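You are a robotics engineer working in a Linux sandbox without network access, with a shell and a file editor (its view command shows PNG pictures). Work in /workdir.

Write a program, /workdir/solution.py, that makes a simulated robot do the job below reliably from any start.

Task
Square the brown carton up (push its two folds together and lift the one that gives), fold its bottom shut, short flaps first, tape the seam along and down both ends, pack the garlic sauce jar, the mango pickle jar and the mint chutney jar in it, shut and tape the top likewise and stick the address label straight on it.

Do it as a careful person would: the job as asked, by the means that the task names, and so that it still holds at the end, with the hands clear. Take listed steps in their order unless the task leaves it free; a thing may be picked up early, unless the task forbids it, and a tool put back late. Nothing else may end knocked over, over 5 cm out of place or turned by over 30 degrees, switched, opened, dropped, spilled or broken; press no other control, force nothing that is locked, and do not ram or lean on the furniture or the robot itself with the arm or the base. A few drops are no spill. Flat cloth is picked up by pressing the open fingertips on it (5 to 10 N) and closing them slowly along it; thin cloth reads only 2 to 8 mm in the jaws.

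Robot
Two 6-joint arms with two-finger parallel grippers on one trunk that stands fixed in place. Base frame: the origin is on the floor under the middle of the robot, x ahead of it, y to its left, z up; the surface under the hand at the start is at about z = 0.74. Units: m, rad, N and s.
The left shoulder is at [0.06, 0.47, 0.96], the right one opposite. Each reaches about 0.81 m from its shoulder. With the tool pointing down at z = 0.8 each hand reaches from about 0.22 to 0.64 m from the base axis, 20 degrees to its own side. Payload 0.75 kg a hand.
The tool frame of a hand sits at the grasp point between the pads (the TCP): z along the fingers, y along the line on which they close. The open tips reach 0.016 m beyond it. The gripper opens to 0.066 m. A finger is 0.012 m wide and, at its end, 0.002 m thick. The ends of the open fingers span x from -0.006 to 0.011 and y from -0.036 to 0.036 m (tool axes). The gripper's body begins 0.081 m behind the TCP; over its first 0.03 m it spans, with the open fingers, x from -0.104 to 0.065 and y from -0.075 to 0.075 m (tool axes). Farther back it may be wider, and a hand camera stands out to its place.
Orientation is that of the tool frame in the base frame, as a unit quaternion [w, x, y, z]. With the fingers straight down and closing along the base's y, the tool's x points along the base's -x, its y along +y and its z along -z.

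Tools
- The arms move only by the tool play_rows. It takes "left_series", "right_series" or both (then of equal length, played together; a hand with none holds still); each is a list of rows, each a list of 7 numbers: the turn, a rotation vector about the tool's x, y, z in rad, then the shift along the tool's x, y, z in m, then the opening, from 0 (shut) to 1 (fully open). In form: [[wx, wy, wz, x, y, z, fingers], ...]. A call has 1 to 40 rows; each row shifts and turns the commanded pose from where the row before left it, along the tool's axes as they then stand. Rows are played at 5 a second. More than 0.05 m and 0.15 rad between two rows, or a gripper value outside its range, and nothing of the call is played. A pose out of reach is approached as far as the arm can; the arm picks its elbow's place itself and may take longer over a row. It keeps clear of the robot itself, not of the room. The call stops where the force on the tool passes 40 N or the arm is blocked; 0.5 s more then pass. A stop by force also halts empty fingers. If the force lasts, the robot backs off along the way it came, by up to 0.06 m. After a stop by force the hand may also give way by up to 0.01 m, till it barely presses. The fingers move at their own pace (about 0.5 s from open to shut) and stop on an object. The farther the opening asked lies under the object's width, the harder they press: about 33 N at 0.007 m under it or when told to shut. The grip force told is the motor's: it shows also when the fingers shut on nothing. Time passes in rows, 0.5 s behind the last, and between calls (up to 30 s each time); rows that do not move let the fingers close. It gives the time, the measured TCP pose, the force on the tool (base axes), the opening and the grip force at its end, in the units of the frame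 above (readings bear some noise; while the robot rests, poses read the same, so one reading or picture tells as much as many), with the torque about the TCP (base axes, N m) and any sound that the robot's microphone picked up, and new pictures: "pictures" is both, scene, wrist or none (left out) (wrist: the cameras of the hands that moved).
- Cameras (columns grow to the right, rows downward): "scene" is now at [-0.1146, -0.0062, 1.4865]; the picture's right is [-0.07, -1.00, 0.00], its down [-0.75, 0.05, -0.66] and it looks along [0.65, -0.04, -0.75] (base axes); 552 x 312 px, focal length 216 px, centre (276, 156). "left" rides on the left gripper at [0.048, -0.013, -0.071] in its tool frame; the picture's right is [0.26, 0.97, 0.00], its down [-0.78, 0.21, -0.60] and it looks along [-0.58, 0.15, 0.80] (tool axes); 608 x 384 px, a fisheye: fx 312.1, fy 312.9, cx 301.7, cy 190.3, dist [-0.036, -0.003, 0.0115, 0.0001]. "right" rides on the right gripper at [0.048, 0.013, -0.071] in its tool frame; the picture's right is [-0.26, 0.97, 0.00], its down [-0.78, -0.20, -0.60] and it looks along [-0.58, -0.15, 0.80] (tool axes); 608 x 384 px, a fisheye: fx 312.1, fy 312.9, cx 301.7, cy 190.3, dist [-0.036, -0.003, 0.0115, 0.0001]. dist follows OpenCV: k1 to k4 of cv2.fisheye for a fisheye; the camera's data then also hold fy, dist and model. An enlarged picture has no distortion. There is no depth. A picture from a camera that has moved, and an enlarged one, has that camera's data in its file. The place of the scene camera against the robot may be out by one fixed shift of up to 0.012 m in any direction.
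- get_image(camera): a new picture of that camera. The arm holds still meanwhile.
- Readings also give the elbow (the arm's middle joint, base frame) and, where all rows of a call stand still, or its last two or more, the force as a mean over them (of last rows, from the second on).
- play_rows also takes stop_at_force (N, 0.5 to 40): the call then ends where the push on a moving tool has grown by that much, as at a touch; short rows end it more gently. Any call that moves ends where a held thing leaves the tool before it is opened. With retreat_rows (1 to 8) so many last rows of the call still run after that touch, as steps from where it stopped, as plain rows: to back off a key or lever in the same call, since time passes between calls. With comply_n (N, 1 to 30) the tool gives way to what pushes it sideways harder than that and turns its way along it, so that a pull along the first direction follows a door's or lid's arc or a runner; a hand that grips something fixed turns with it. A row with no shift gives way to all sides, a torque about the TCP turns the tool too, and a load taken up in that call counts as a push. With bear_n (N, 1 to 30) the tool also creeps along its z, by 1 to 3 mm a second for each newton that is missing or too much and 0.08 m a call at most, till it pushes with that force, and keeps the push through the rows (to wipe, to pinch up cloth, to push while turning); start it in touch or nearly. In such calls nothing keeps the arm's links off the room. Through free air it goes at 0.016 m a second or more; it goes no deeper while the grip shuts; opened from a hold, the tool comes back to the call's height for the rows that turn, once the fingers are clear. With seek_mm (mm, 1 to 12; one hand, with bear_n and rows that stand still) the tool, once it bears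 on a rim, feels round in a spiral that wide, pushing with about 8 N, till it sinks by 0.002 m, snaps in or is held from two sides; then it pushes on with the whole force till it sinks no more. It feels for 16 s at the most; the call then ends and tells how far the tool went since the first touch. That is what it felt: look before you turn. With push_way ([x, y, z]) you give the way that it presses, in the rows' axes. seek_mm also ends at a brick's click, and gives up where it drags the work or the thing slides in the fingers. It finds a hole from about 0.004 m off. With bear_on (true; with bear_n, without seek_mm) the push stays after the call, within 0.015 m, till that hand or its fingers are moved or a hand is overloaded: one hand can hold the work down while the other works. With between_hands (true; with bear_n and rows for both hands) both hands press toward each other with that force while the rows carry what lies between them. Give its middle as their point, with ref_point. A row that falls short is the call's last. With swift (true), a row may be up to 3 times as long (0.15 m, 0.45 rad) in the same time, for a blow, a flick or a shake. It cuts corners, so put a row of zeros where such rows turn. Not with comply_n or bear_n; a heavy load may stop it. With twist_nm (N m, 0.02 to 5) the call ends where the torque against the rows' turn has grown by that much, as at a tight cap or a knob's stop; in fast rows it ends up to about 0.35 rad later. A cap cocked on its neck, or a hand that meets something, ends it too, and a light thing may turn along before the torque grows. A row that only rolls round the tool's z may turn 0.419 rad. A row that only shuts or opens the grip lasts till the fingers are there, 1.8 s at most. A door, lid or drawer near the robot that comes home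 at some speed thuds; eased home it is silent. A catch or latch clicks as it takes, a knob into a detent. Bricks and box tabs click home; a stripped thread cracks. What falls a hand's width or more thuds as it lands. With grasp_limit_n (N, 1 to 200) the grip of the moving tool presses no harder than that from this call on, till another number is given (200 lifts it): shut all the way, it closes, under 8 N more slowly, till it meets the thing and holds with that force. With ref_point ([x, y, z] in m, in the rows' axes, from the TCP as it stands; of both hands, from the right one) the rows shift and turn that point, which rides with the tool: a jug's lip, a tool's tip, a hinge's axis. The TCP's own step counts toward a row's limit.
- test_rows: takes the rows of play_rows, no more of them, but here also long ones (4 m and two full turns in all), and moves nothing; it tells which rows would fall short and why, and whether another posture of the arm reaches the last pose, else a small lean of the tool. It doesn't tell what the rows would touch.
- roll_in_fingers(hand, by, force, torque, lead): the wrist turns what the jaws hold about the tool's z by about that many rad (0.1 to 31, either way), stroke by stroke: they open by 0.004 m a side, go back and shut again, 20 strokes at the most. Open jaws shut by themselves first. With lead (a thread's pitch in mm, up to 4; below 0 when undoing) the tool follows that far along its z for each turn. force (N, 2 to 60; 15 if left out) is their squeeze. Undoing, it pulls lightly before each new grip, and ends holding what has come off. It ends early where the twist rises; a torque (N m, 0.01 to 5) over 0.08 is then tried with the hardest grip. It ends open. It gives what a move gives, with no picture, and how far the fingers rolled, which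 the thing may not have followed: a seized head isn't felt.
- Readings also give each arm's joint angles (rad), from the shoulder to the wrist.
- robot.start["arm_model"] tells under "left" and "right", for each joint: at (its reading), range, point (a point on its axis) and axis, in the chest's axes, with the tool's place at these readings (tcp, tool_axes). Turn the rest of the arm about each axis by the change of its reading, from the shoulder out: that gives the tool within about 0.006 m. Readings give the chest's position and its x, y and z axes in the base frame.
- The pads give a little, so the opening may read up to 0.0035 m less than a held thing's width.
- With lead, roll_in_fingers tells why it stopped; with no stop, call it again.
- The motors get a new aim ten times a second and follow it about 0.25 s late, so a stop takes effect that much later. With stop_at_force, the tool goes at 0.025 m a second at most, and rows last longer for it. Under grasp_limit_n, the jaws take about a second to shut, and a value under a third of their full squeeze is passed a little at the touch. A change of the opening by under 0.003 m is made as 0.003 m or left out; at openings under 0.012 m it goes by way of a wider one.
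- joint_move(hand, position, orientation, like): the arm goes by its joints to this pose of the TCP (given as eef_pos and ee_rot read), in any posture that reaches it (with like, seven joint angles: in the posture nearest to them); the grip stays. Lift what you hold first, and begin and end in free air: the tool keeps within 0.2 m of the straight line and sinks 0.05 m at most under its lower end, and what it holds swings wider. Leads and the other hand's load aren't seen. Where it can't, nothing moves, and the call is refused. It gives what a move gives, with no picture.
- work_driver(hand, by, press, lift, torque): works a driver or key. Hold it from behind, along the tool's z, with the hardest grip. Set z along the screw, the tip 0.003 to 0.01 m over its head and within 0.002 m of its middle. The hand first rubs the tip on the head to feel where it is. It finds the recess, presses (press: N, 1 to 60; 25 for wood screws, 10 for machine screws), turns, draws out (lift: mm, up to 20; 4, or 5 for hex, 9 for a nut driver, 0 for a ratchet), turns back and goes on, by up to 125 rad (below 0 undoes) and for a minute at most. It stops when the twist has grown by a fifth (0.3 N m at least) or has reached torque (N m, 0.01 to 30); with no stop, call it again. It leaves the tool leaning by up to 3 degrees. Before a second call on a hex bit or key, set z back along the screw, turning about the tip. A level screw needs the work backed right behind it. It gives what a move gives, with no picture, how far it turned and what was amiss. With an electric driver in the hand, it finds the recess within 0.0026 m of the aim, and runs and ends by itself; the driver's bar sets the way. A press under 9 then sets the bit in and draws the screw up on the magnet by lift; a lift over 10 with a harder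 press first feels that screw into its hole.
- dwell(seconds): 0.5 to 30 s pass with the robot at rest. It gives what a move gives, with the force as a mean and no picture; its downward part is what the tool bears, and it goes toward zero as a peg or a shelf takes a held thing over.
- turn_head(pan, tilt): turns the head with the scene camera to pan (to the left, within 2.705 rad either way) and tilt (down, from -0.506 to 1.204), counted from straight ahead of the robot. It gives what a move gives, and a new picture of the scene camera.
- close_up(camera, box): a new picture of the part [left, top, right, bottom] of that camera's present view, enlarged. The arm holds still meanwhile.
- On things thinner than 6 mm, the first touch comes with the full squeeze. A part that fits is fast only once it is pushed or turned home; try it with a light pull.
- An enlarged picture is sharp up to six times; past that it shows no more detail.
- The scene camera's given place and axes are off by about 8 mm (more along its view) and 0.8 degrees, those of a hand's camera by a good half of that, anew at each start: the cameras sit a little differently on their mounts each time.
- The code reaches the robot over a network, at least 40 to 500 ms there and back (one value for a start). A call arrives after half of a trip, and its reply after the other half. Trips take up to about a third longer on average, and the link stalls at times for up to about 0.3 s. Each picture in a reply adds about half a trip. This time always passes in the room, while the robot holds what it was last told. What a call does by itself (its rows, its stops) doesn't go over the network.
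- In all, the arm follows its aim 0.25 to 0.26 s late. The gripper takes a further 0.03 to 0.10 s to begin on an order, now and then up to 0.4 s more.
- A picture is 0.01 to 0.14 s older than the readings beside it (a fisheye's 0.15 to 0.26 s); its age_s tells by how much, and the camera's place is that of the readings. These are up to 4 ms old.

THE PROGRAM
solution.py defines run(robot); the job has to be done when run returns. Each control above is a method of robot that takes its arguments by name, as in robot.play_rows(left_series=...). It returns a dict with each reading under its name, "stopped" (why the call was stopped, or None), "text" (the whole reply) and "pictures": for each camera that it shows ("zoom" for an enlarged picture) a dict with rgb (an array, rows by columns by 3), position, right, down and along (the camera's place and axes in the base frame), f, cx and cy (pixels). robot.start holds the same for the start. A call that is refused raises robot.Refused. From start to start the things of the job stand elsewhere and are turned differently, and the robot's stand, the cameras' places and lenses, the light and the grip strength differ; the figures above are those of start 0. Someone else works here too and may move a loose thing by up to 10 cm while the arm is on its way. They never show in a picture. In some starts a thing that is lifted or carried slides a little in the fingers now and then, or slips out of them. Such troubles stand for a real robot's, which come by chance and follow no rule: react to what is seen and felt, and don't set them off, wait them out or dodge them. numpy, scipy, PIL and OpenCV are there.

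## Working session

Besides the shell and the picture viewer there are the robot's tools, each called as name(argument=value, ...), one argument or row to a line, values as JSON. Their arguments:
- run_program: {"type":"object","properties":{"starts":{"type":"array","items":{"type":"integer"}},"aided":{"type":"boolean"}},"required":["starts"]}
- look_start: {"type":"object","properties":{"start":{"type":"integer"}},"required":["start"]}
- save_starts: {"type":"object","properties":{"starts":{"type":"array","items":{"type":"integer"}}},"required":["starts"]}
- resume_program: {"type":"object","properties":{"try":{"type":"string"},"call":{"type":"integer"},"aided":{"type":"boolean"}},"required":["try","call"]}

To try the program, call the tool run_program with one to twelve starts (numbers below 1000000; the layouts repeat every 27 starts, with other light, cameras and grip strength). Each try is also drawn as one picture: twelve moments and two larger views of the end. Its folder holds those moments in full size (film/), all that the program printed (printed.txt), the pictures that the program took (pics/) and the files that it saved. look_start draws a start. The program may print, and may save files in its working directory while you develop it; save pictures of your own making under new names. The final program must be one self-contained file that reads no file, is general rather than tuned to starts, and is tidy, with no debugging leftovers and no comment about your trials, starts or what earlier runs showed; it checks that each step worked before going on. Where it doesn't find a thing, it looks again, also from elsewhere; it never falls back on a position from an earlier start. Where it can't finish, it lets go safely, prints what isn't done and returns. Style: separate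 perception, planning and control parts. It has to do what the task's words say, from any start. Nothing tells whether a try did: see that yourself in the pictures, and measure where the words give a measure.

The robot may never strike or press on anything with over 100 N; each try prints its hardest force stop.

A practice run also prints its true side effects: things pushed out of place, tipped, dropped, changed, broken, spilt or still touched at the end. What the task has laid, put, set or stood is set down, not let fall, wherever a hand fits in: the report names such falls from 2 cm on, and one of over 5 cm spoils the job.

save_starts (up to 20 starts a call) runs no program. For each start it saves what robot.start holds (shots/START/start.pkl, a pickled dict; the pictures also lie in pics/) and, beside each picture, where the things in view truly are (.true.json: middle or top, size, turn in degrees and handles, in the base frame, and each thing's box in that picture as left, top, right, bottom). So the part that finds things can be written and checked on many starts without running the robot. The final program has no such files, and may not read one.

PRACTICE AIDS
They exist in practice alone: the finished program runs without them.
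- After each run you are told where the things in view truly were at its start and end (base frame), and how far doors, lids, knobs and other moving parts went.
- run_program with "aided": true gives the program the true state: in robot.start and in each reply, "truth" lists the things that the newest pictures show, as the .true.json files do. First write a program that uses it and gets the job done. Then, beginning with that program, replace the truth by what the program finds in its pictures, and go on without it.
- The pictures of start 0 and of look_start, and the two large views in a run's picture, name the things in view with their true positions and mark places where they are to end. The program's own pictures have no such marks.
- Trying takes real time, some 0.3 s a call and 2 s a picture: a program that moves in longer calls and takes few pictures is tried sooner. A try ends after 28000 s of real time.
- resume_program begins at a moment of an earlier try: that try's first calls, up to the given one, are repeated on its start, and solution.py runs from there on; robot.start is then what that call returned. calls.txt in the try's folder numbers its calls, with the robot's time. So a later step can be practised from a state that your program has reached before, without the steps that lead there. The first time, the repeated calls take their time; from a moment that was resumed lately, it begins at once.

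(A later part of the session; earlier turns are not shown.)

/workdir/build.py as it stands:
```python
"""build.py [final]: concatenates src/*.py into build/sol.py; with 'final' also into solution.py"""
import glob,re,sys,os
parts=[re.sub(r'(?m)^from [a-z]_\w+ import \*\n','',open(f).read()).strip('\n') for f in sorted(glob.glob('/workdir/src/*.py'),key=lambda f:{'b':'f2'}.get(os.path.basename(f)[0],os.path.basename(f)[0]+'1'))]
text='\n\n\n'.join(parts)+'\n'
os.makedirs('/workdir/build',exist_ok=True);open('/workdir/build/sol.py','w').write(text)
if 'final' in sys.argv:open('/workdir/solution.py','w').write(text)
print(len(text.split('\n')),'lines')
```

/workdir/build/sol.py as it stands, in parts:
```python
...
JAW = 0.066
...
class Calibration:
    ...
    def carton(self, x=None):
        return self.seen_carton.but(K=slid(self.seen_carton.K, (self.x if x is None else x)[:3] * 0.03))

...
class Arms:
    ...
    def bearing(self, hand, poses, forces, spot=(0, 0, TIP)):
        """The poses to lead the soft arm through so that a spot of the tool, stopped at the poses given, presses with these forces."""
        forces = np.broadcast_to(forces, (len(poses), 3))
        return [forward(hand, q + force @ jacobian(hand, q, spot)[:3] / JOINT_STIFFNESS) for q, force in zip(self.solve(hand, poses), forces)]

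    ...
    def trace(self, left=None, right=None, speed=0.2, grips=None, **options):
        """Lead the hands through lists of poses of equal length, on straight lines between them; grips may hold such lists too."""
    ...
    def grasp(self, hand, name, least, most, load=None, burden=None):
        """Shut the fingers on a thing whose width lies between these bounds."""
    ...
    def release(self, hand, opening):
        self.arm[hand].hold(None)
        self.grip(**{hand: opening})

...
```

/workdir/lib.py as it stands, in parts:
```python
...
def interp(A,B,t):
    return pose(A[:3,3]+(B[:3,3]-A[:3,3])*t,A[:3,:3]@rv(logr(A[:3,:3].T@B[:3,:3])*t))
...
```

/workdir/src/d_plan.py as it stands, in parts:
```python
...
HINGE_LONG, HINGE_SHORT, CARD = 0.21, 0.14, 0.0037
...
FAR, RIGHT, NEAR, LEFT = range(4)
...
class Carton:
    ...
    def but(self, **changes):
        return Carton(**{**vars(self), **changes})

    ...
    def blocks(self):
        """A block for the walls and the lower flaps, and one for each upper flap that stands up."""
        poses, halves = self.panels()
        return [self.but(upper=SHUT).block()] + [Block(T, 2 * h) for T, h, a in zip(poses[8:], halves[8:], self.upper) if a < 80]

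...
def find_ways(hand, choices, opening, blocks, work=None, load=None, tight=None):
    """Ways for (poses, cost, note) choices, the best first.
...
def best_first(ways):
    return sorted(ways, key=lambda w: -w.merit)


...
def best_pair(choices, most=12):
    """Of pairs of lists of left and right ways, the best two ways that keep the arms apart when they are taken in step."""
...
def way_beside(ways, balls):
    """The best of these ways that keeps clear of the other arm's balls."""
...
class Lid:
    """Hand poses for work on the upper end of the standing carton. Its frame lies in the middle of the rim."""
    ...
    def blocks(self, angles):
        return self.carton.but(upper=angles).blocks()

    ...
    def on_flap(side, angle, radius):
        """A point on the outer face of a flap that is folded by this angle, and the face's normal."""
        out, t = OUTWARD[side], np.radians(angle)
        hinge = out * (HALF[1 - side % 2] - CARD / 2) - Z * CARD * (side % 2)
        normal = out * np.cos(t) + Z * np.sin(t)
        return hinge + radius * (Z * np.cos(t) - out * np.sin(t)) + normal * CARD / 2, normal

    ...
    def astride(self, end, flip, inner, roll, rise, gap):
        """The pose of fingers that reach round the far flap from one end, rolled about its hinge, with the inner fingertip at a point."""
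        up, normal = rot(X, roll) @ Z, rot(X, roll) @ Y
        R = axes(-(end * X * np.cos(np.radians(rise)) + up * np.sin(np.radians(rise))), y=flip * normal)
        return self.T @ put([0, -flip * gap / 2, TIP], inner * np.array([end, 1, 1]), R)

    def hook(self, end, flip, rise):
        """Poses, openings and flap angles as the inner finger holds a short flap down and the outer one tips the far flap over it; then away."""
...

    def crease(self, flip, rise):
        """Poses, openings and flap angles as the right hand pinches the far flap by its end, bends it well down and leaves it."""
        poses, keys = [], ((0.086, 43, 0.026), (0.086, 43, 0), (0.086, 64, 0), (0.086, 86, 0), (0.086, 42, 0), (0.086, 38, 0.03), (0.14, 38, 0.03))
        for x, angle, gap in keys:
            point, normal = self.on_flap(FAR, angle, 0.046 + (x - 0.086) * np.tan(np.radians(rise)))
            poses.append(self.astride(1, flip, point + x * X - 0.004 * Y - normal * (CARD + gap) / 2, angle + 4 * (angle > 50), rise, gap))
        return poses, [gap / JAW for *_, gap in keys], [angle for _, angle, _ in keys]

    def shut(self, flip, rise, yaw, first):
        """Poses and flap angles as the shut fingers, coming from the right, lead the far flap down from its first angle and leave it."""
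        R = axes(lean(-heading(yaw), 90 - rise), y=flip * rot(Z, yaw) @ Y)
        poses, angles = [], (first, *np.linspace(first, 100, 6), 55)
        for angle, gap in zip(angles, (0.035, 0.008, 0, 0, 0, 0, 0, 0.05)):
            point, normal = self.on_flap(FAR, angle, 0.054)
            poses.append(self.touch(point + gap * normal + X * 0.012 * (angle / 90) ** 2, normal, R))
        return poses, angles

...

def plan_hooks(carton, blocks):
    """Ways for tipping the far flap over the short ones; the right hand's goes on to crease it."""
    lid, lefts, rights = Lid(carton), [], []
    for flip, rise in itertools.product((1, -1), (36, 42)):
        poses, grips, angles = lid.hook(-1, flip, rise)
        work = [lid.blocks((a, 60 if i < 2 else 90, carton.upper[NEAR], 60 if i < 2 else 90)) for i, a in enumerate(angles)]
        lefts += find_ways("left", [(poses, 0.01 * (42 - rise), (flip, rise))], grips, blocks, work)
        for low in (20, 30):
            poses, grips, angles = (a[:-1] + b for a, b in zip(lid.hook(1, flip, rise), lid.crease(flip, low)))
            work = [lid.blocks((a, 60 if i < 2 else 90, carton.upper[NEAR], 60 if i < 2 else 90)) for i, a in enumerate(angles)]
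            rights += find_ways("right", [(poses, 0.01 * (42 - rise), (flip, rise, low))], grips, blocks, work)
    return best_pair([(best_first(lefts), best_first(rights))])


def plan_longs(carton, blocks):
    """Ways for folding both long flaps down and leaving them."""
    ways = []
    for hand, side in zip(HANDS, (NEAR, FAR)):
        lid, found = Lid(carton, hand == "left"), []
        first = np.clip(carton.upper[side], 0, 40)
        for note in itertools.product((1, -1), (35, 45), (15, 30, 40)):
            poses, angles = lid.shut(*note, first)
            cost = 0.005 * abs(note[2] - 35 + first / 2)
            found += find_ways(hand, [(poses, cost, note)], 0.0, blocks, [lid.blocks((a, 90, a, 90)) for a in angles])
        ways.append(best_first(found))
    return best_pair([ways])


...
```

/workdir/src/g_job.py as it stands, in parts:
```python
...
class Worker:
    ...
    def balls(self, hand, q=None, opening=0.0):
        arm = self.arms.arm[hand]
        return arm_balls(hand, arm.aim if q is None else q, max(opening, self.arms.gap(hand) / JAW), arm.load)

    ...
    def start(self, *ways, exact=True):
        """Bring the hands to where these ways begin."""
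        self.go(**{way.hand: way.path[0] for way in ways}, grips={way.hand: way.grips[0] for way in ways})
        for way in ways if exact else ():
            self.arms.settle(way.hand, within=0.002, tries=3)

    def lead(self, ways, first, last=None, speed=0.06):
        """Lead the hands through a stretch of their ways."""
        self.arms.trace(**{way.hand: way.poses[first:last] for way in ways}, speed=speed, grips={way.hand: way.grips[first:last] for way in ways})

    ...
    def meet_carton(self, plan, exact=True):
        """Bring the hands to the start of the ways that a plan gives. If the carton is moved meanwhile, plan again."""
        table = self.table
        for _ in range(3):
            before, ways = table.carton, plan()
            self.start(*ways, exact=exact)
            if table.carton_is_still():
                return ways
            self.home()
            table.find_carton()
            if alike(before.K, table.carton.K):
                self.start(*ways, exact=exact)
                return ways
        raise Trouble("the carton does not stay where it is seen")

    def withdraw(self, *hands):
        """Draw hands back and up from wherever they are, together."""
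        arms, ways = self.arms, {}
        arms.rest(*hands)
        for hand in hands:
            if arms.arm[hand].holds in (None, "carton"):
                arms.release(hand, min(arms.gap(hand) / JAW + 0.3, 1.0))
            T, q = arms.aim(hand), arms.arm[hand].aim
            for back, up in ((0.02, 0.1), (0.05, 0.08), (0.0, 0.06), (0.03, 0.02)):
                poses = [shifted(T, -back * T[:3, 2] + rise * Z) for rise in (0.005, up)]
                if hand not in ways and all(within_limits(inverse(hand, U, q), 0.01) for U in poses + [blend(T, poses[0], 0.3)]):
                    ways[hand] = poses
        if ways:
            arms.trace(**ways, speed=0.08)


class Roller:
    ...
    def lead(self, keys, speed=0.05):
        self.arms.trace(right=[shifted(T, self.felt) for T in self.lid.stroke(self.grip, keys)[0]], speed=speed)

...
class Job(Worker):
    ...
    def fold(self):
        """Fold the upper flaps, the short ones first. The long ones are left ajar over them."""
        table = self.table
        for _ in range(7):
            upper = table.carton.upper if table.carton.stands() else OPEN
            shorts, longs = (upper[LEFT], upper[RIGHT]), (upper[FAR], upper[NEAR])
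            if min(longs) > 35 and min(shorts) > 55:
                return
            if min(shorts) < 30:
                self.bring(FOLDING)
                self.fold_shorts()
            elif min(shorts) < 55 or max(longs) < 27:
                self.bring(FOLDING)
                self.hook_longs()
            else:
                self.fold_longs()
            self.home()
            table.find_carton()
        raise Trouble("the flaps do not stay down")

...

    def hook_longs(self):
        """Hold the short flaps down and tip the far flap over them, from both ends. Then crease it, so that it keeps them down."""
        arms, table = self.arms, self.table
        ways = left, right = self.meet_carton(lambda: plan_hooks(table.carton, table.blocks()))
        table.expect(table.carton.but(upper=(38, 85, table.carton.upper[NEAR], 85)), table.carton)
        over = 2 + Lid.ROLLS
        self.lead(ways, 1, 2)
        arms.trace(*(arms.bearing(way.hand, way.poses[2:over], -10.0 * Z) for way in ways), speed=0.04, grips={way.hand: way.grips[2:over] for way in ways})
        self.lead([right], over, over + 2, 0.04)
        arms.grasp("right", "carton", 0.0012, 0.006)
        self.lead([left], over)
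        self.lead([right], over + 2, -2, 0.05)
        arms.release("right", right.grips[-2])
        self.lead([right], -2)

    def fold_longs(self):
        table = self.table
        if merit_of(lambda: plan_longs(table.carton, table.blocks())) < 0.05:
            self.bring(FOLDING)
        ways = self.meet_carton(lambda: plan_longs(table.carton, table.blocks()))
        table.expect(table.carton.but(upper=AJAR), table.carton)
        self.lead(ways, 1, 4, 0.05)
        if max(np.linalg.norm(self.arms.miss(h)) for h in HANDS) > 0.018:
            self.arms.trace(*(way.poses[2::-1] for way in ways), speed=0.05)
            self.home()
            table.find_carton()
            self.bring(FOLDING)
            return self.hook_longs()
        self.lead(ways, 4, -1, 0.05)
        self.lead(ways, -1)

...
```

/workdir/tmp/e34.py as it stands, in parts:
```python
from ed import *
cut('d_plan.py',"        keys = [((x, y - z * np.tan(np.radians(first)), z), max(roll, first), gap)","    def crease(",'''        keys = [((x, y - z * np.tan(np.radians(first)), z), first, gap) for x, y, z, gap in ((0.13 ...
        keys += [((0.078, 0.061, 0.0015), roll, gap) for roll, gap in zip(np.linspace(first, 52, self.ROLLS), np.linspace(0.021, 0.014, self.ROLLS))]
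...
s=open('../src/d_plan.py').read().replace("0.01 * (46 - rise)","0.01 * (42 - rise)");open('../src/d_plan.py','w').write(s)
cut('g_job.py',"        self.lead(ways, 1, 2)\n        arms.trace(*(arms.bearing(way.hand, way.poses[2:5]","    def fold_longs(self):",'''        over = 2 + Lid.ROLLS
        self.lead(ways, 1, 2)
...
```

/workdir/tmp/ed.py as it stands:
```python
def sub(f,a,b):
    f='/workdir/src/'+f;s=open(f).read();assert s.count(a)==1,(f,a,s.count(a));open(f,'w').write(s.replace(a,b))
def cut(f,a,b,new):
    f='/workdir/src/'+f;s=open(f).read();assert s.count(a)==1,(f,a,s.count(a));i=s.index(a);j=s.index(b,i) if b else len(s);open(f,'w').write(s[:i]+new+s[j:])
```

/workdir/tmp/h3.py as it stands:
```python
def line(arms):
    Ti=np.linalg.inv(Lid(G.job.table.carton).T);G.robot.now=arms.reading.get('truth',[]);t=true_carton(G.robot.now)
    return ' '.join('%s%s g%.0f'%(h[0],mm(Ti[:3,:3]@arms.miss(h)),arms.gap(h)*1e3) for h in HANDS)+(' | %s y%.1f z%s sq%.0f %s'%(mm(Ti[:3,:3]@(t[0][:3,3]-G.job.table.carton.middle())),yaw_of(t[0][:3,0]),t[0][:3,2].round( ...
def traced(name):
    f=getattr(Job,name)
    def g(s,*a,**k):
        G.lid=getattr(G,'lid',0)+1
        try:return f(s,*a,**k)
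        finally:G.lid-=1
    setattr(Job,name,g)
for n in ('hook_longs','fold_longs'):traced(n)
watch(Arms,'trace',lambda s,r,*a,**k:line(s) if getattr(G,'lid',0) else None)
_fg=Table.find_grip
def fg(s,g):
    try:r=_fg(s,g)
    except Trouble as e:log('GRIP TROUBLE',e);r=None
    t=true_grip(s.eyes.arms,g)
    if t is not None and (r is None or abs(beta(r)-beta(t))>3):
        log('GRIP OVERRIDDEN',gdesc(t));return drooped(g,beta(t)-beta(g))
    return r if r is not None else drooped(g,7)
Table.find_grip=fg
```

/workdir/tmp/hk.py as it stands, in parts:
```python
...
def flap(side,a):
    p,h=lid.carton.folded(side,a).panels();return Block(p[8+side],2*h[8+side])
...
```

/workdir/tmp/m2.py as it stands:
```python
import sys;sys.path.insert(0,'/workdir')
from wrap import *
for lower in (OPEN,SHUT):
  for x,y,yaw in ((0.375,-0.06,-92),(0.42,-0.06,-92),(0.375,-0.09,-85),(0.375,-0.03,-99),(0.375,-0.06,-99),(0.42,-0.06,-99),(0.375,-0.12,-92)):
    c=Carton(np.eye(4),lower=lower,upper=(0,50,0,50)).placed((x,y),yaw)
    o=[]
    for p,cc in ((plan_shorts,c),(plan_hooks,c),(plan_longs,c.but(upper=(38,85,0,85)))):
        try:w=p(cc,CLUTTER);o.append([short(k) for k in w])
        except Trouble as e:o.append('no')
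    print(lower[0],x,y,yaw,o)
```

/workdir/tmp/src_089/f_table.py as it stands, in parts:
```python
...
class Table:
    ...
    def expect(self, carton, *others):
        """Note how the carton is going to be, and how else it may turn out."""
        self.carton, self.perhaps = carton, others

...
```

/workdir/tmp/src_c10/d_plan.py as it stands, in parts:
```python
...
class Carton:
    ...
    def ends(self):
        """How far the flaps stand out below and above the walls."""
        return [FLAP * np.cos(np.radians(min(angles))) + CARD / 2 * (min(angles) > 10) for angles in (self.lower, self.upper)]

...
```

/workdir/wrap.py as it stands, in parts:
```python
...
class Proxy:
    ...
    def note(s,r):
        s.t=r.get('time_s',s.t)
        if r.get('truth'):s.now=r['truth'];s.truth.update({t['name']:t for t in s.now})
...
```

```bash
cd /workdir/tmp; cat > e1.py <<'E'
from ed import *
cut('d_plan.py',"    def crease(self, flip, rise):","    def shut(self",'''    def crease(self, flip, rise, angles, aside):
        """Poses, openings and flap angles as a hand comes from the right, pinches the far flap's end, bends it through these angles and leaves."""
        wide, poses = np.interp(angles[0], [0, 43], [0.04, 0.026]), []
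        keys = [(0.155, angles[0], wide), (0.086, angles[0], wide)] + [(0.086, a, 0) for a in angles] + [(0.086, 36, 0.03), (0.145, 36, 0.03)]
        for x, angle, gap in keys:
            point, normal = self.on_flap(FAR, angle, 0.046 + (x - 0.086) * np.tan(np.radians(rise)))
            poses.append(self.astride(1, flip, point + x * X + aside * Y - normal * (CARD + gap) / 2, angle + 4 * (angle > 50), rise, gap))
        return poses, [gap / JAW for *_, gap in keys], [angle for _, angle, _ in keys]

''')
cut('d_plan.py',"def plan_hooks(carton, blocks):","def plan_longs",'''def plan_hooks(carton, blocks):
    """Ways for tipping the far flap over the short ones, the right hand's going on to crease it; and the left hand's for creasing the near flap."""
    lid, near, lefts, rights, nears = Lid(carton), np.clip(carton.upper[NEAR], 0, 35), [], [], []

    def ways(hand, lid, poses, grips, angles, cost, note):
        work = [lid.blocks((a, 60 if i < 2 else 90, near, 60 if i < 2 else 90)) for i, a in enumerate(angles)]
        return find_ways(hand, [(poses, cost, note)], grips, blocks, work)

    for flip, rise in itertools.product((1, -1), (36, 42)):
        lefts += ways("left", lid, *lid.hook(-1, flip, rise), 0.01 * (42 - rise), (flip, rise))
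        for low in (20, 30):
            both = zip(lid.hook(1, flip, rise), lid.crease(flip, low, (43, 60, 74, 78, 80, 82, 60, 40), -0.004))
            rights += ways("right", lid, *(a[:-1] + b[1:] for a, b in both), 0.01 * (42 - rise), (flip, rise, low))
    left, right = best_pair([(best_first(lefts), best_first(rights))])
    lid, angles = Lid(carton, half_turn=True), np.maximum((0, 0, 5, 28, 52, 76, 58, 38), near)
    for flip, low in itertools.product((1, -1), (20, 30, 40)):
        nears += ways("left", lid, *lid.crease(flip, low, angles, 0.007), 0.005 * (low - 20) + 0.1 * (flip == left.note[0]), (flip, low))
    return left, right, way_beside(nears, np.vstack(right.balls[2 + Lid.ROLLS:]))


''')
cut('g_job.py',"    def hook_longs(self):","    def fold_longs",'''    def hook_longs(self):
        """Hold the short flaps down and tip the far flap over them, from both ends. Then crease both long flaps, so that they keep them down."""
        arms, table, over = self.arms, self.table, 2 + Lid.ROLLS
        self.meet_carton(lambda: plan_hooks(table.carton, table.blocks())[:2])
        left, right, near = plan_hooks(table.carton, table.blocks())
        table.expect(table.carton.but(upper=(38, 85, table.carton.upper[NEAR], 85)), table.carton.but(upper=(38, 85, 35, 85)), table.carton)
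        self.lead((left, right), 1, 2)
        arms.trace(*(arms.bearing(way.hand, way.poses[2:over], -10.0 * Z) for way in (left, right)), speed=0.04,
                   grips={way.hand: way.grips[2:over] for way in (left, right)})
        self.lead([right], over, over + 2, 0.04)
        arms.grasp("right", "carton", 0.0012, 0.006)
        self.lead([left], over)
        self.start(near)
        self.lead([near], 1, 2)
        arms.grasp("left", "carton", 0.0012, 0.006)
        arms.trace(near.poses[2:-2], right.poses[over + 2:-2], speed=0.05)
        for way in (near, right):
            arms.release(way.hand, way.grips[-2])
        self.lead((near, right), -2)

''')
sub('g_job.py',"elif min(shorts) < 55 or max(longs) < 27:","elif min(shorts) < 55 or min(longs) < 12 or max(longs) < 27:")
sub('g_job.py',"if min(longs) > 35 and min(shorts) > 55:","if min(longs) > 39 and min(shorts) > 55:")
sub('g_job.py',"for back, up in ((0.02, 0.1), (0.05, 0.08), (0.0, 0.06), (0.03, 0.02)):","for back, up in ((0.02 if arms.arm[hand].holds else 0.05, 0.08), (0.02, 0.1), (0.05, 0.05), (0.0, 0.06), (0.03, 0.02)):")
E
python3 e1.py; cd ..; python3 build.py; sed -n '/def expect/,/def /p' src/f_table.py; time python3 tmp/m2.py
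```

```text
2708 lines
    def expect(self, carton, *others):
        """Note how the carton is going to be, and how else it may turn out."""
        self.carton, self.perhaps = carton, others

    def find_carton(self, within=0.05, turn=28, sure=0.72):
0 0.375 -0.06 -92 [['l:(-1,15):0.49', 'r:(-1,15):0.49'], ['l:(-1,36):0.94', 'r:(1,42,20):1.00', 'l:(1,20):1.00'], ['l:(1,45,15):0.90', 'r:(1,35,15):0.99']]
0 0.42 -0.06 -92 [['l:(-1,15):0.49', 'r:(-1,15):0.49'], ['l:(-1,36):0.94', 'r:(1,42,20):1.00', 'l:(1,20):1.00'], ['l:(1,45,15):0.90', 'r:(1,35,15):0.99']]
0 0.375 -0.09 -85 [['l:(-1,15):0.49', 'r:(-1,15):0.49'], ['l:(1,36):0.69', 'r:(1,42,20):1.00', 'l:(-1,20):1.00'], ['l:(1,45,30):0.97', 'r:(1,35,15):0.99']]
0 0.375 -0.03 -99 [['l:(-1,15):0.49', 'r:(-1,15):0.49'], ['l:(-1,42):1.00', 'r:(1,36,20):0.94', 'l:(1,20):1.00'], ['l:(1,35,15):0.90', 'r:(1,35,15):0.99']]
0 0.375 -0.06 -99 [['l:(-1,15):0.49', 'r:(-1,15):0.49'], ['l:(-1,42):1.00', 'r:(1,36,20):0.94', 'l:(1,20):1.00'], ['l:(1,45,15):0.90', 'r:(1,35,15):0.99']]
0 0.42 -0.06 -99 [['l:(-1,15):0.41', 'r:(-1,15):0.49'], ['l:(-1,36):0.94', 'r:(1,42,20):1.00', 'l:(1,20):1.00'], ['l:(1,35,15):0.90', 'r:(1,35,15):0.99']]
0 0.375 -0.12 -92 [['l:(1,24):0.14', 'r:(-1,15):0.49'], ['l:(1,36):0.82', 'r:(1,42,20):1.00', 'l:(-1,20):1.00'], ['l:(1,45,40):0.97', 'r:(1,35,15):0.99']]
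90 0.375 -0.06 -92 [['l:(-1,15):0.49', 'r:(-1,15):0.49'], ['l:(-1,42):0.99', 'r:(1,42,20):1.00', 'l:(1,20):1.00'], ['l:(1,45,15):0.59', 'r:(1,35,15):0.99']]
90 0.42 -0.06 -92 [['l:(-1,15):0.49', 'r:(-1,15):0.49'], ['l:(-1,42):1.00', 'r:(1,42,20):1.00', 'l:(1,20):1.00'], ['l:(1,45,15):0.81', 'r:(1,35,15):0.99']]
90 0.375 -0.09 -85 [['l:(-1,15):0.49', 'r:(-1,15):0.49'], ['l:(1,36):0.89', 'r:(1,42,20):1.00', 'l:(-1,20):1.00'], ['l:(1,45,40):0.94', 'r:(1,35,15):0.99']]
90 0.375 -0.03 -99 [['l:(-1,15):0.49', 'r:(-1,15):0.49'], ['l:(-1,42):1.00', 'r:(-1,36,20):0.89', 'l:(1,20):1.00'], ['l:(1,35,15):0.90', 'r:(1,35,15):0.99']]
90 0.375 -0.06 -99 [['l:(-1,15):0.49', 'r:(-1,15):0.49'], ['l:(-1,42):1.00', 'r:(1,36,20):0.94', 'l:(1,20):1.00'], ['l:(1,45,15):0.86', 'r:(1,35,15):0.99']]
90 0.42 -0.06 -99 [['l:(-1,15):0.49', 'r:(-1,15):0.49'], ['l:(-1,42):1.00', 'r:(1,36,20):0.94', 'l:(1,20):0.83'], ['l:(1,35,15):0.90', 'r:(1,35,15):0.99']]
90 0.375 -0.12 -92 [['l:(-1,15):0.49', 'r:(-1,15):0.49'], ['l:(-1,36):0.94', 'r:(1,42,20):1.00', 'l:(1,20):1.00'], ['l:(1,45,40):0.83', 'r:(1,35,15):0.99']]
real	0m10.872s
user	0m10.089s
sys	0m0.842s
```

```bash
cd /workdir/tmp; cat > e1.py <<'E'
from ed import *
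sub('g_job.py',"""        self.meet_carton(lambda: plan_hooks(table.carton, table.blocks())[:2])
        left, right, near = plan_hooks(table.carton, table.blocks())
""","""        left, right, near = self.meet_carton(lambda: plan_hooks(table.carton, table.blocks()))
""")
sub('g_job.py',"""            self.start(*ways, exact=exact)
            if table.carton_is_still""","""            self.start(*ways[:2], exact=exact)
            if table.carton_is_still""")
sub('g_job.py',"""                self.start(*ways, exact=exact)
                return ways""","""                self.start(*ways[:2], exact=exact)
                return ways""")
sub('g_job.py',"Bring the hands to the start of the ways that a plan gives.","Bring the hands to the start of the first ways that a plan gives.")
E
python3 e1.py; cd ..; python3 build.py; cat > cfg.json <<'E'
{"hook":"/workdir/tmp/h3.py","troubles":0,"limit":400,"until":3,"resume":"/workdir/runs/089_start253/st/142.pkl"}
E
```

```text
2707 lines
```

resume_program(
  try="089_start253",
  call=142,
  aided=true,
)

```text
start 253: the program ran to its end; ended at 329 s after 30 calls; force stops 0; side effects: none; picture: runs/092_start253/film.png
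truly, at the start (base frame, m): brown carton middle [0.439, -0.092, 0.742], turned -77.0 degrees; garlic sauce jar middle [0.337, 0.386, 0.782], turned -93.0 degrees; brown carton inside top [0.395, -0.103, 0.813], turned -77.0 degrees; mango pickle jar middle [0.334, 0.306, 0.782], turned -93.0 degrees; mint chutney jar middle [0.33, 0.226, 0.782], turned -93.0 degrees; address label middle [0.504, 0.174, 0.815], turned -104.0 degrees; preserves board middle [0.334, 0.306, 0.744], turned -93.0 degrees; brown carton left bottom flap middle [0.35, -0.077, 0.748], turned to 0.0 degrees (shut 90.0, open 0.0); brown carton front bottom flap middle [0.355, -0.112, 0.742], turned to 0.0 degrees (shut 90.0, open 0.0); brown carton left wall middle [0.431, -0.058, 0.748], turned to 2.0 degrees (shut 90.0, open 0.0); label feeder middle [0.536, 0.166, 0.777], turned -104.0 degrees; brown carton left top flap middle [0.511, -0.039, 0.748], turned to 0.0 degrees (shut 90.0, open 0.0); brown carton back bottom flap middle [0.387, -0.248, 0.751], turned to 0.0 degrees (shut 90.0, open 0.0); brown carton front top flap middle [0.523, -0.072, 0.742], turned to 0.0 degrees (shut 90.0, open 0.0); brown carton back wall middle [0.471, -0.228, 0.751], turned to 178.0 degrees (shut 90.0, open 0.0); red napkin middle [0.578, 0.477, 0.755], its own corners [[0.609, 0.51, 0.741], [0.659, 0.46, 0.741], [0.622, 0.399, 0.741], [0.486, 0.552, 0.741]], 32% lying open
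truly, at the end (base frame, m): brown carton middle [0.308, -0.054, 0.861], turned -92.0 degrees; garlic sauce jar middle [0.337, 0.386, 0.782], turned -93.0 degrees; brown carton inside top [0.38, -0.056, 0.906], turned -92.0 degrees; mango pickle jar middle [0.334, 0.306, 0.782], turned -93.0 degrees; mint chutney jar middle [0.33, 0.226, 0.782], turned -93.0 degrees; address label middle [0.504, 0.174, 0.815], turned -104.0 degrees; brown carton right wall middle [0.377, -0.163, 0.861], turned to 89.8 degrees (shut 90.0, open 0.0); brown carton right bottom flap middle [0.378, -0.127, 0.911], turned to 86.0 degrees (shut 90.0, open 0.0); red tape gun middle [0.409, -0.421, 0.769], turned 2.0 degrees; preserves board middle [0.334, 0.306, 0.744], turned -93.0 degrees; brown carton front bottom flap middle [0.332, -0.054, 0.939], turned to 41.8 degrees (shut 90.0, open 0.0); striped tea towel middle [-0.034, 0.68, 0.987], its own corners [[0.107, 0.687, 0.862], [-0.168, 0.693, 0.861], [-0.168, 0.671, 0.87], [0.105, 0.675, 0.869]], 6% lying open; brown carton right top flap middle [0.377, -0.163, 0.779], turned to -0.0 degrees (shut 90.0, open 0.0); brown carton back bottom flap middle [0.428, -0.057, 0.939], turned to 41.8 degrees (shut 90.0, open 0.0); brown carton left wall middle [0.383, 0.051, 0.861], turned to 89.8 degrees (shut 90.0, open 0.0)
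truly, parts that move: brown carton left bottom flap turns from 90 (shut) to 0 (open) degrees: 0 at the start, 0 to 89.5 on the way, 86 at the end; brown carton front bottom flap turns from 90 (shut) to 0 (open) degrees: 0 at the start, -0.2 to 87.4 on the way, 41.8 at the end; brown carton left wall turns from 90 (shut) to 0 (open) degrees: 2 at the start, 2 to 89.9 on the way, 89.8 at the end; brown carton left top flap turns from 90 (shut) to 0 (open) degrees: 0 at the start, 0 to 0 on the way, 0 at the end; brown carton back bottom flap turns from 90 (shut) to 0 (open) degrees: 0 at the start, -0.3 to 85.5 on the way, 41.8 at the end; brown carton front top flap turns from 90 (shut) to 0 (open) degrees: 0 at the start, 0 to 1.1 on the way, 1.1 at the end; brown carton back wall turns from 90 (shut) to 0 (open) degrees: 178 at the start, 90.1 to 178 on the way, 90.2 at the end; brown carton right bottom flap turns from 90 (shut) to 0 (open) degrees: 44.6 at the start, 44.6 to 89.5 on the way, 86 at the end
11:03:56 steps 2:329 cpu 5 11:06:02
```

```bash
cd /workdir; cut -c1-230 runs/092*/log.txt
```

```text
 142   266 == folding the bottom shut
 142   266 > bring FOLDING
 142   266 > hook_longs
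 142   266   > start l:(-1,36):0.94 r:(1,42,20):1.00
 147   276   trace l(-1 -1 -0) g32 r(0 -0 1) g33 | (-0 -1 0) y-91.4 z[ 0. -0. -1.] sq88 lb46 rb45 
 148   280   trace l(1 4 19) g13 r(-2 4 15) g14 | (-1 -2 0) y-91.5 z[ 0.  0. -1.] sq87 bb34 bt-2 lb81 rb88 
 149   282   trace l(2 3 19) g14 r(1 0 2) g26 | (-0 -5 0) y-92.1 z[ 0. -0. -1.] sq88 bb29 bt-4 lb80 rb88 
 150   283   grasp right carton gap 0.0041 miss (2 -2 3) 
 151   286   trace l(-0 0 -1) g36 r(-0 1 5) g3 | (-1 -7 5) y-88.1 z[ 0.02  0.02 -1.  ] sq87 bb37 bt-2 lb82 rb88 
 151   286   > start l:(1,20):1.00
 154   292   trace l(1 0 -2) g39 r(-0 1 4) g3 | (-1 -6 4) y-88.4 z[ 0.02  0.02 -1.  ] sq87 bb38 bt-2 lb82 rb88 
 155   293   grasp left carton gap 0.0024 miss (-0 -1 -1) 
 156   298   trace l(1 -1 -1) g2 r(-1 -1 0) g2 | (0 -2 4) y-91.8 z[-0.01  0.   -1.  ] sq90 bb40 fb37 lb86 rb86 
 159   302   trace l(2 -0 -1) g30 r(-2 0 -1) g30 | (2 -0 0) y-91.4 z[-0. -0. -1.] sq90 bb37 fb35 lb85 rb86 
 161   308 find_carton (378 -56 861) y-91.0 sq90 stands up[41, 84, 37, 84] lo[0, 0, 0, 0] | TRUE (378 -56 861) y-91.4 z[ 0. -0. -1.] sq90 bb37 fb35 rb86 
 161   308 > fold_longs
 161   308   > start l:(1,45,15):0.99 r:(1,35,15):1.00
 168   320   trace l(5 -5 5) g0 r(3 6 8) g0 | (-0 3 -0) y-91.6 z[-0.   -0.01 -1.  ] sq90 bb53 fb55 lb87 rb87 
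 169   322   trace l(7 -4 10) g0 r(0 5 12) g0 | (-1 3 -0) y-91.6 z[-0.   -0.01 -1.  ] sq90 bb86 fb87 lb90 rb90 
 170   325   trace l(1 -1 1) g0 r(4 2 4) g0 | (-0 2 -0) y-91.5 z[ 0.    0.01 -1.  ] sq90 bb42 fb42 ft1 lb86 rb86 
 172   329 find_carton (381 -57 861) y-90.9 sq91 stands up[45, 86, 42, 82] lo[0, 0, 0, 0] | TRUE (380 -56 861) y-91.5 z[ 0. -0. -1.] sq90 bb42 fb42 rb86 
 172   329 stop
```

```bash
cd /workdir
cut -c1-220 runs/089_start245/log.txt | head -30; grep -n "" runs/089_start245/calls.txt | sed -n 30,42p | cut -c1-200; echo; cut -c1-220 runs/089_start249/log.txt | head -40
```

```text
   2     2 == looking the table over
  16     7 find_carton (496 -186 746) y-84.0 sq2 lies up[0, 0, 0, 0] lo[0, 0, 0, 0] | TRUE (505 -187 747) y-83.7 z[0.99 0.11 0.03] sq2  
  37    63 PRINT Trouble in looking the table over: a pose was out of reach
  37    63 > recover
  37    63   > withdraw left
  39    65 PRINT Trouble in looking the table over: the left hand cannot reach [ 0.465 -0.009  0.9  ]
  39    65 > recover
  39    65   > withdraw left
  41    68 PRINT Trouble in looking the table over: the left hand cannot reach [ 0.465 -0.009  0.899]
  41    68 > recover
  41    68   > withdraw left
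  43    70 PRINT Trouble in looking the table over: the left hand cannot reach [ 0.465 -0.009  0.9  ]
  43    70 > recover
  43    70   > withdraw left
  45    72 PRINT Trouble in looking the table over: the left hand cannot reach [ 0.465 -0.009  0.9  ]
  45    72 > give_up
  45    72   > withdraw left
  47    74   PRINT Trouble in letting go: the left hand cannot reach [ 0.465 -0.009  0.9  ]
  47    74 stop
30:30 53.1 s play_rows
31:31 54.5 s dwell
32:32 54.9 s get_image
33:33 58.0 s play_rows
34:34 59.4 s dwell
35:35 59.8 s get_image
36:36 61.9 s play_rows
37:37 63.1 s joint_move
38:38 64.3 s play_rows
39:39 65.4 s play_rows
40:40 66.5 s play_rows
41:41 67.7 s play_rows
42:42 68.8 s play_rows

   2     2 == looking the table over
  16     6 find_carton (407 -168 746) y-76.3 sq2 lies up[0, 0, 0, 0] lo[0, 0, 0, 0] | TRUE (416 -172 746) y-76.4 z[ 0.97  0.23 -0.  ] sq2  
  20    16 add left not found 
  23    22 add left not found 
  26    27 add left not found 
  30    39 add left not found 
  36    47 add left not found 
  39    52 add left not found 
  43    63 add left not found 
  78   128 find_carton (414 -169 746) y-76.4 sq2 lies up[0, 0, 0, 0] lo[0, 0, 0, 0] | TRUE (416 -172 746) y-76.4 z[ 0.97  0.23 -0.  ] sq2  
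  78   128 PRINT Trouble in looking the table over: the views of the carton do not agree
  78   128 > recover
  79   128   find_jar garlic sauce jar None (348 332 749) moved 0.1 | TRUE (351 330 782) y-75.0 tilt0 
  80   128   find_jar mango pickle jar None (369 255 749) moved 0.0 | TRUE (372 253 782) y-75.0 tilt0 
  81   128   find_jar mint chutney jar None (391 178 749) moved 0.0 | TRUE (393 176 782) y-75.0 tilt0 
  82   128   find_gun None (433 -491 769) y10.4 moved 0.1 | TRUE (433 -495 769) y10.0 tilt0 
  83   128   find_carton (414 -169 746) y-76.4 sq2 lies up[0, 0, 0, 0] lo[0, 0, 0, 0] | TRUE (416 -172 746) y-76.4 z[ 0.97  0.23 -0.  ] sq2  
  96   133 find_carton (407 -168 746) y-76.2 sq2 lies up[0, 0, 0, 0] lo[0, 0, 0, 0] | TRUE (416 -172 746) y-76.4 z[ 0.97  0.23 -0.  ] sq2  
 100   142 add left not found 
 103   148 add left not found 
 106   154 add left not found 
 110   166 add left not found 
 116   174 add left not found 
 119   179 add left not found 
 123   190 add left not found 
 158   254 find_carton (415 -169 746) y-76.4 sq2 lies up[0, 0, 0, 0] lo[0, 0, 0, 0] | TRUE (416 -172 746) y-76.4 z[ 0.97  0.23 -0.  ] sq2  
 158   254 PRINT Trouble in looking the table over: the views of the carton do not agree
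 158   254 > recover
 159   254   find_jar garlic sauce jar None (348 331 749) moved 0.0 | TRUE (351 330 782) y-75.0 tilt0 
 160   254   find_jar mango pickle jar None (370 255 749) moved 0.0 | TRUE (372 253 782) y-75.0 tilt0 
 162   254   find_jar mint chutney jar None (391 178 749) moved 0.0 | TRUE (393 176 782) y-75.0 tilt0 
 163   254   find_gun None (433 -491 769) y10.4 moved 0.0 | TRUE (433 -495 769) y10.0 tilt0 
 164   254   find_carton (415 -169 746) y-76.4 sq2 lies up[0, 0, 0, 0] lo[0, 0, 0, 0] | TRUE (416 -172 746) y-76.4 z[ 0.97  0.23 -0.  ] sq2  
 177   260 find_carton (407 -168 746) y-76.3 sq2 lies up[0, 0, 0, 0] lo[0, 0, 0, 0] | TRUE (416 -172 746) y-76.4 z[ 0.97  0.23 -0.  ] sq2  
 181   269 add left not found 
 184   275 add left not found 
 187   281 add left not found 
 191   292 add left not found 
 194   297 add left not found 
 197   301 add left not found 
```

```bash
cd /workdir; cat src/f_table.py; cat rp.py
```

```text
from e_see import *

# ======================================================================
# Perception: the cameras and the table
# ======================================================================

class Eyes:
    """Takes pictures, and gives them as views from where the cameras truly are."""

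    def __init__(self, robot, arms):
        self.robot, self.arms = robot, arms
        self.calibration = self.lens = self.tint = None

    def open(self):
        """Turn the head to the table, and learn its colour in each camera."""
        start = self.robot.start
        mounts = {h: np.linalg.inv(read_pose(start, h)) @ camera_pose(start["pictures"][h]) for h in HANDS}
        pictures = {"scene": self.arms.take(self.robot.turn_head(pan=-0.1, tilt=0.9))["pictures"]["scene"]}
        self.calibration = Calibration(mounts, camera_pose(pictures["scene"]))
        pictures.update({h: self._picture(h) for h in HANDS})
        self.lens = {name: View(picture, None, 0.0) for name, picture in pictures.items()}
        pictures["scene"] = self._picture("scene", *WHOLE_TABLE)
        self.tint = {name: table_tint([picture]) for name, picture in pictures.items()}

    def joints(self, name):
        return None if name == "scene" else self.arms.read_joints(name)

    def place(self, name):
        return self.calibration.camera(name, self.joints(name))

    def _picture(self, name, point=None, half=None):
        if point is None or name != "scene":
            return self.arms.take(self.robot.get_image(camera=name))["pictures"][name]
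        lens, T = self.lens[name], self.place(name)
        size = np.array(lens.rgb.shape[1::-1])
        reach = np.minimum(half * lens.f[0] / np.linalg.norm(point - T[:3, 3]) * size / size[0], size / 2)
        centre = np.clip(lens.project(point, T), reach, size - reach)
        box = np.clip(np.r_[centre - reach, centre + reach], 0, np.r_[size, size])
        return self.arms.take(self.robot.close_up(camera=name, box=box.tolist()))["pictures"]["zoom"]

    def look(self, name, point=None, half=None):
        """A view through a camera; through the scene camera, of this much to either side of a point."""
        picture = self._picture(name, point, half)
        given = self.calibration.given_scene if name == "scene" else camera_pose(picture)
        return View(picture, self.place(name) @ np.linalg.inv(given) @ camera_pose(picture), self.tint[name])


WHOLE_TABLE = (np.array([0.48, -0.08, 0.76]), 0.85)
BOARD_SIZE, LABEL_HEIGHT = np.array([0.23, 0.11, 0.009]), 0.075
UNSEEN = [standing([0.7, 0], 0, [1.0, 2.4, 0.11]), standing([0.9, -0.1], 0, [0.6, 0.9, 0.28])]
CLUTTER = [standing([0.7, 0.8], 0, [0.5, 0.7, 0.04]), standing([0.7, -1.0], 0, [1.0, 0.7, 0.05]), standing([1.0, 0], 0, [0.44, 2.4, 0.14])]


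class Table:
    """Where the things on the table were last seen."""

    def __init__(self, eyes):
        self.eyes = eyes
        self.edge = self.carton = self.gun = self.label = self.board = self.leaflet = None
        self.jars, self.packed = {}, []
        self.perhaps = []

    # ---- as obstacles

    def jar_posts(self, but=()):
        return [jar_post(foot) for name, foot in self.jars.items() if name not in (*but, *self.eyes.arms.held())]

    def blocks(self, but=()):
        """Blocks round all things but the carton, those named and those in the hands."""
        blocks = CLUTTER + self.jar_posts(but)
        if "board" not in but:
            blocks.append(standing(self.board[:3, 3], yaw_of(self.board[:3, 0]), BOARD_SIZE))
        blocks.append(Block(self.leaflet @ pose([0.0965, 0, 0.121], rot(Y, 30)), [0.046, 0.42, 0.306]))
        feeder = apply(self.label, [0.033 if "label" in but else 0.021, 0, 0])
        blocks.append(standing(feeder, yaw_of(self.label[:3, 0]), [0.118 if "label" in but else 0.142, 0.12, LABEL_HEIGHT - 0.004 * ("label" in but)]))
        if "tape gun" not in (*but, *self.eyes.arms.held()):
            blocks += gun_blocks(self.gun)
        return blocks

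    def all_blocks(self, but=()):
        return UNSEEN if self.carton is None else self.blocks(but) + [self.carton.block()]

    # ---- finding things

    def locate(self, look, T, within, turn):
        """The pose of a thing that was within this distance and turn of T. If it is not seen there, look wider, and from the hands."""
        for camera, reach in (("scene", within), ("scene", within + 0.15), ("left", within + 0.15), ("right", within + 0.15)):
            U = look.find(self.eyes.look(camera, T[:3, 3], max(1.9 * (look.size + reach), 0.2)), T, reach, turn)
            if U is not None and camera == "scene" and reach > 0.05:
                closer = look.find(self.eyes.look(camera, U[:3, 3], max(1.6 * look.size, 0.2)), U, 0.03, 7)
                U = U if closer is None else closer
            if U is not None:
                return U
        raise Trouble(f"the {look.name} is not to be seen")

    def survey(self):
        """Find everything, knowing only which part of the table each thing is kept on."""
        view = self.eyes.look("scene", *WHOLE_TABLE)
        self.edge = find_edge(view)

        def anywhere(look, middle, within, turn):
            T = pose(middle, np.eye(3))
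            U = look.find(view, T, within, turn)
            return self.locate(look, T, within, turn) if U is None else self.locate(look, U, 0.03, 7)

        self.leaflet = anywhere(LEAFLET_LOOK, [0.7, -0.1, TABLE], 0.25, 35)
        self.gun = anywhere(GUN_LOOK, [0.47, -0.44, GUN_HEIGHT], 0.22, 56)
        self.label = anywhere(LABEL_LOOK, [0.54, 0.23, TABLE + LABEL_HEIGHT], 0.22, 56)
        self.jars = {name: anywhere(look, [0.38, 0.24, TABLE + BOARD_SIZE[2]], 0.25, 0)[:3, 3] for name, look in JAR_LOOKS.items()}
        feet = np.array(list(self.jars.values()))
        row = np.linalg.svd(feet - feet.mean(axis=0))[2][0]
        self.board = pose([*feet.mean(axis=0)[:2], TABLE], rot(Z, yaw_of(row)))
        self.carton = lying_flat([0.45, -0.1], -90)
        self.find_carton(0.3, 60, sure=0.3)

    def ground(self, point):
        """The spot under a point where a jar would stand."""
        on_board = (np.abs(apply(np.linalg.inv(self.board), point)[:2]) < BOARD_SIZE[:2] / 2).all()
        return np.array([point[0], point[1], TABLE + BOARD_SIZE[2] * on_board])

    def find_jar(self, name, hand=None):
        """Find a jar again, through a hand's camera if that sees it. Gives how far it was from where it was thought to be."""
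        old = self.jars[name]
        foot = find_lid(self.eyes.look(hand), old) if hand else None
        if foot is None:
            foot = self.locate(JAR_LOOKS[name], pose(old, np.eye(3)), 0.03, 0)[:3, 3]
            if self.ground(foot)[2] != old[2]:
                foot = self.locate(JAR_LOOKS[name], pose(self.ground(foot), np.eye(3)), 0.03, 0)[:3, 3]
        self.jars[name] = foot
        return float(np.linalg.norm(self.jars[name] - old))

    def note_jar(self, name, foot):
        """Note where a jar has been stood, on the table or in the carton."""
        self.jars[name] = foot
        if (np.abs(apply(np.linalg.inv(self.carton.K), foot)) < HALF).all():
            self.packed.append(name)
            del self.jars[name]

    def jar_stands(self, foot, hand):
        """Whether a hand's camera sees a jar stand on this spot."""
        return find_lid(self.eyes.look(hand), foot) is not None

    def spots(self):
        """Spots between the arms where a jar can stand, on the table or on the board."""
        grid = np.array([self.ground([x, y, 0]) for x in np.arange(self.edge + 0.045, 0.5, 0.02) for y in np.arange(-0.1, 0.13, 0.02)])
        beyond = (np.abs(apply(np.linalg.inv(self.board), grid)[:, :2]) - BOARD_SIZE[:2] / 2).max(axis=1)
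        return grid[np.abs(beyond) > JAR_RADIUS + 0.008]

    def find_gun(self, hand=None):
        old = self.gun
        U = GUN_LOOK.find(self.eyes.look(hand), old, 0.04, 7) if hand else None
        self.gun = self.locate(GUN_LOOK, old, 0.03, 35) if U is None else U
        return float(np.linalg.norm(apply(self.gun, GUN_GRIP[:3, 3]) - apply(old, GUN_GRIP[:3, 3])))

    def label_at(self, place, within=0.03, turn=7):
        """The label's pose if the scene camera sees it near this place, or None."""
        return LABEL_LOOK.find(self.eyes.look("scene", place[:3, 3], 0.2), place, within, turn)

    def find_label(self, hand):
        """Find the label again. The hand's camera sees it edge on, and can only tell that it is still there."""
        old, seen = self.label, self.label_at(self.label)
        if seen is not None or LABEL_LOOK.find(self.eyes.look(hand), old, 0.04, 7) is None:
            self.label = self.locate(LABEL_LOOK, old, 0.03, 35) if seen is None else seen
        return float(np.linalg.norm(apply(self.label, LABEL_PINCH) - apply(old, LABEL_PINCH)))

    def expect(self, carton, *others):
        """Note how the carton is going to be, and how else it may turn out."""
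        self.carton, self.perhaps = carton, others

    def find_carton(self, within=0.05, turn=28, sure=0.72):
        """Find the carton again, within this distance and turn of a state that it is expected in, till so much of its outline matches."""
        states, matches = [self.carton, *self.perhaps], [(None, 0.0)]
        for camera, reach, swing in (("scene", within, turn), ("scene", within + 0.15, 90), ("left", 0.2, 90), ("right", 0.2, 90)):
            view = self.view_of_carton(None, camera, 1.8 * max(reach - 0.05, 0))
            found = [search_carton(view, state, reach, np.linspace(-swing, swing, 2 * (swing // 7) + 1)) for state in states]
            found = [c for c, score in sorted(found, key=lambda f: -f[1])[:3] if score > 0.4]
            if found and camera == "scene" and reach > 0.05:
                view = self.view_of_carton(found[0])
            matches += [match_carton(view, c) for c in found]
            carton, share = max(matches, key=lambda match: match[1])
            if share > (sure if (camera, reach) == ("scene", within) else 0.7 * sure):
                return self.expect(carton)
        raise Trouble("the carton is not to be seen as it should be")

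    def find_all(self):
        for name in self.jars:
            self.find_jar(name)
        self.find_gun()
        self.find_carton()

    def view_of_carton(self, carton=None, camera="scene", more=0.0):
        carton = carton or self.carton
        return self.eyes.look(camera, carton.middle(), 1.35 * np.linalg.norm(carton.block().half) + more)

    def carton_is_still(self):
        """Whether what the hands leave to be seen of the carton is where it was."""
        carton, share = fit_carton(self.view_of_carton(), self.carton, 0.008)
        return share > 0.25 and alike(carton.K, self.carton.K)

    def find_grip(self, grip):
        """How the gun lies in the right hand, which took it with this grip."""
        hand = self.eyes.arms.pose("right")
        seen, share = fit_grip(self.eyes.look("scene", (hand @ np.linalg.inv(grip))[:3, 3], 0.3), hand, grip)
        if share < 0.25:
            raise Trouble("the tape gun is not to be seen in the hand")
        return seen

    def find_tape(self):
        """Which lengths of tape are seen to differ from the card beside them, along the seam and down the left wall."""
        view, lid = self.view_of_carton(), Lid(self.carton)

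        def contrast(middles):
            def colour(ys):
                pixels = view.project(apply(lid.T, np.array([[m + y * Y for y in ys] for m in middles])))
                return np.column_stack([np.median(view.sample(image, pixels), axis=1) for image in (*view.tint.transpose(2, 0, 1), 0.6 * view.light)])

            ys = np.linspace(0.007, 0.017, 5)
            return colour(np.r_[ys, -ys]) - colour(np.r_[ys + 0.028, -ys - 0.028])

        top = contrast(np.linspace([0.097, 0, CARD / 2], [-0.097, 0, CARD / 2], 11))
        wall = contrast(np.array([[-HALF[0], 0, z] for z in (-0.01, -0.028, -0.047)]))
        return top[:, 1] > 0.3, np.linalg.norm(wall, axis=1) > 0.065

    def confirm_label(self, place):
        """See that the label lies straight at this place on the carton."""
        seen = self.label_at(place, 0.04, 21)
        if seen is None or not alike(seen, pose(seen[:3, 3], place[:3, :3]), 1.4):
            raise Trouble("the label is not seen to lie straight on the carton")
"""Offline access to recorded runs."""
import sys,os,glob,pickle
sys.path.insert(0,'/workdir')
import wrap
from wrap import *
G.save=False
def folder(r,n):return '/workdir/runs/%03d_start%d'%(r,n)
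@functools.cache
def numbers(d):
    R=records(d);return dict(zip([k for k in R if not isinstance(R[k][2],str) and R[k][2]['pictures']][::-1],sorted({int(f.split('_')[0]) for f in os.listdir(d+'/pics')})[::-1]))
@functools.cache
def records(d):
    out={}
    with open(d+'/replies.pkl','rb') as f:
        while True:
            try:n,name,kw,r=pickle.load(f)
            except EOFError:return out
            out[n]=(name,kw,r)
def with_rgb(d,n,r):
    if isinstance(r,str):return r
    return {**r,'pictures':{k:{**v,'rgb':cv2.imread('%s/pics/%03d_%s.png'%(d,numbers(d)[n],k))[...,::-1].copy()} for k,v in r['pictures'].items()}}
class Replay:
    """Gives the recorded pictures in order; a motion gives the last reading before the next picture."""
    class Refused(Exception):pass
    def __init__(s,d,n=0):s.d=d;s.R=records(d);s.n=n;s.start=with_rgb(d,0,s.R[0][2]) if n==0 else {}
    def __getattr__(s,name):
        def call(**kw):
            seen=('get_image','close_up','turn_head')
            nxt=min([k for k in s.R if k>s.n and s.R[k][0] in seen],default=None)
            if nxt is None:raise Stop
            if name in seen:
                while s.R[nxt][0]!=name or s.R[nxt][1].get('camera')!=kw.get('camera'):nxt=min(k for k in s.R if k>nxt)
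                s.n=nxt;G.robot.n=nxt;return with_rgb(s.d,nxt,s.R[nxt][2])
            k=max(k for k in s.R if k<nxt and not isinstance(s.R[k][2],str) and 'left_eef_pos' in s.R[k][2])
            return {**s.R[k][2],'stopped':None,'text':''}
        return call
def state(d,n,out=None):
    G.out=out or sys.stdout;G.robot=Proxy(Replay(d,n),n)
    if n==0:G.job=Job(G.robot)
    else:G.job,G.step,G.robot.n,G.robot.truth=Un(open('%s/st/%d.pkl'%(d,n),'rb')).load()
    return G.job
def view_at(job,d,n,R=None):
    """The view of call n under the job's calibration."""
    R=R or records(d);r=with_rgb(d,n,R[n][2]);name=R[n][1].get('camera','scene');p=list(r['pictures'].values())[0];e=job.eyes
    k=max(k for k in R if k<=n and not isinstance(R[k][2],str) and 'left_eef_pos' in R[k][2]);job.arms.reading=R[k][2]
    given=e.calibration.given_scene if name=='scene' else camera_pose(p)
    return View(p,e.place(name)@np.linalg.inv(given)@camera_pose(p),e.tint[name])
def show(ims,cols,name='/workdir/tmp/m.png',scale=1):
    ims=[np.dstack([np.uint8(np.clip(i,0,1)*255)]*3) if i.ndim==2 else i for i in ims];ims=[cv2.resize(i,None,fx=scale,fy=scale,interpolation=cv2.INTER_AREA) for i in ims]
    H=max(i.shape[0] for i in ims);W=max(i.shape[1] for i in ims);ims=[np.pad(i,((0,H-i.shape[0]),(0,W-i.shape[1]),(0,0))) for i in ims];ims+=[ims[0]*0]*(-len(ims)%cols)
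    cv2.imwrite(name,np.vstack([np.hstack(ims[i:i+cols]) for i in range(0,len(ims),cols)])[...,::-1])
def draw(v,c,col=(0,255,255)):
    poses,halves=c.panels();B=Boxes(halves,0.004);W,px,_=B.edges(v,poses);d=W-v.T[:3,3];n=np.linalg.norm(d,axis=1);im=v.rgb.copy()
    for x,y in px[first_hit(v.T[:3,3],d/n[:,None],poses,halves)>n-0.001].round().astype(int):
        if 0<=x<im.shape[1] and 0<=y<im.shape[0]:im[y,x]=col
    return im
def explain(hand,poses,opening,blocks,work=None,load=None):
    for path in joint_paths(hand,poses) or [None]:
        if path is None:print('  no path');continue
        r=[]
        for i,q in enumerate(path):
            b=arm_balls(hand,q,opening,load);r.append([ease(hand,q)/.25,room_gap(b,blocks)/.03,own_gap(hand,b)/.03,(0.01+room_gap(b[FINGERS:FINGERS+len(HAND_BALLS)],[TABLE_TOP]+(work[i] if work else [])))/.03])
        r=np.array(r);print('  ease/room/own/work',r.min(0).round(2),r.argmin(0),'of',len(r),path[0].round(1),path[-1].round(1))
```

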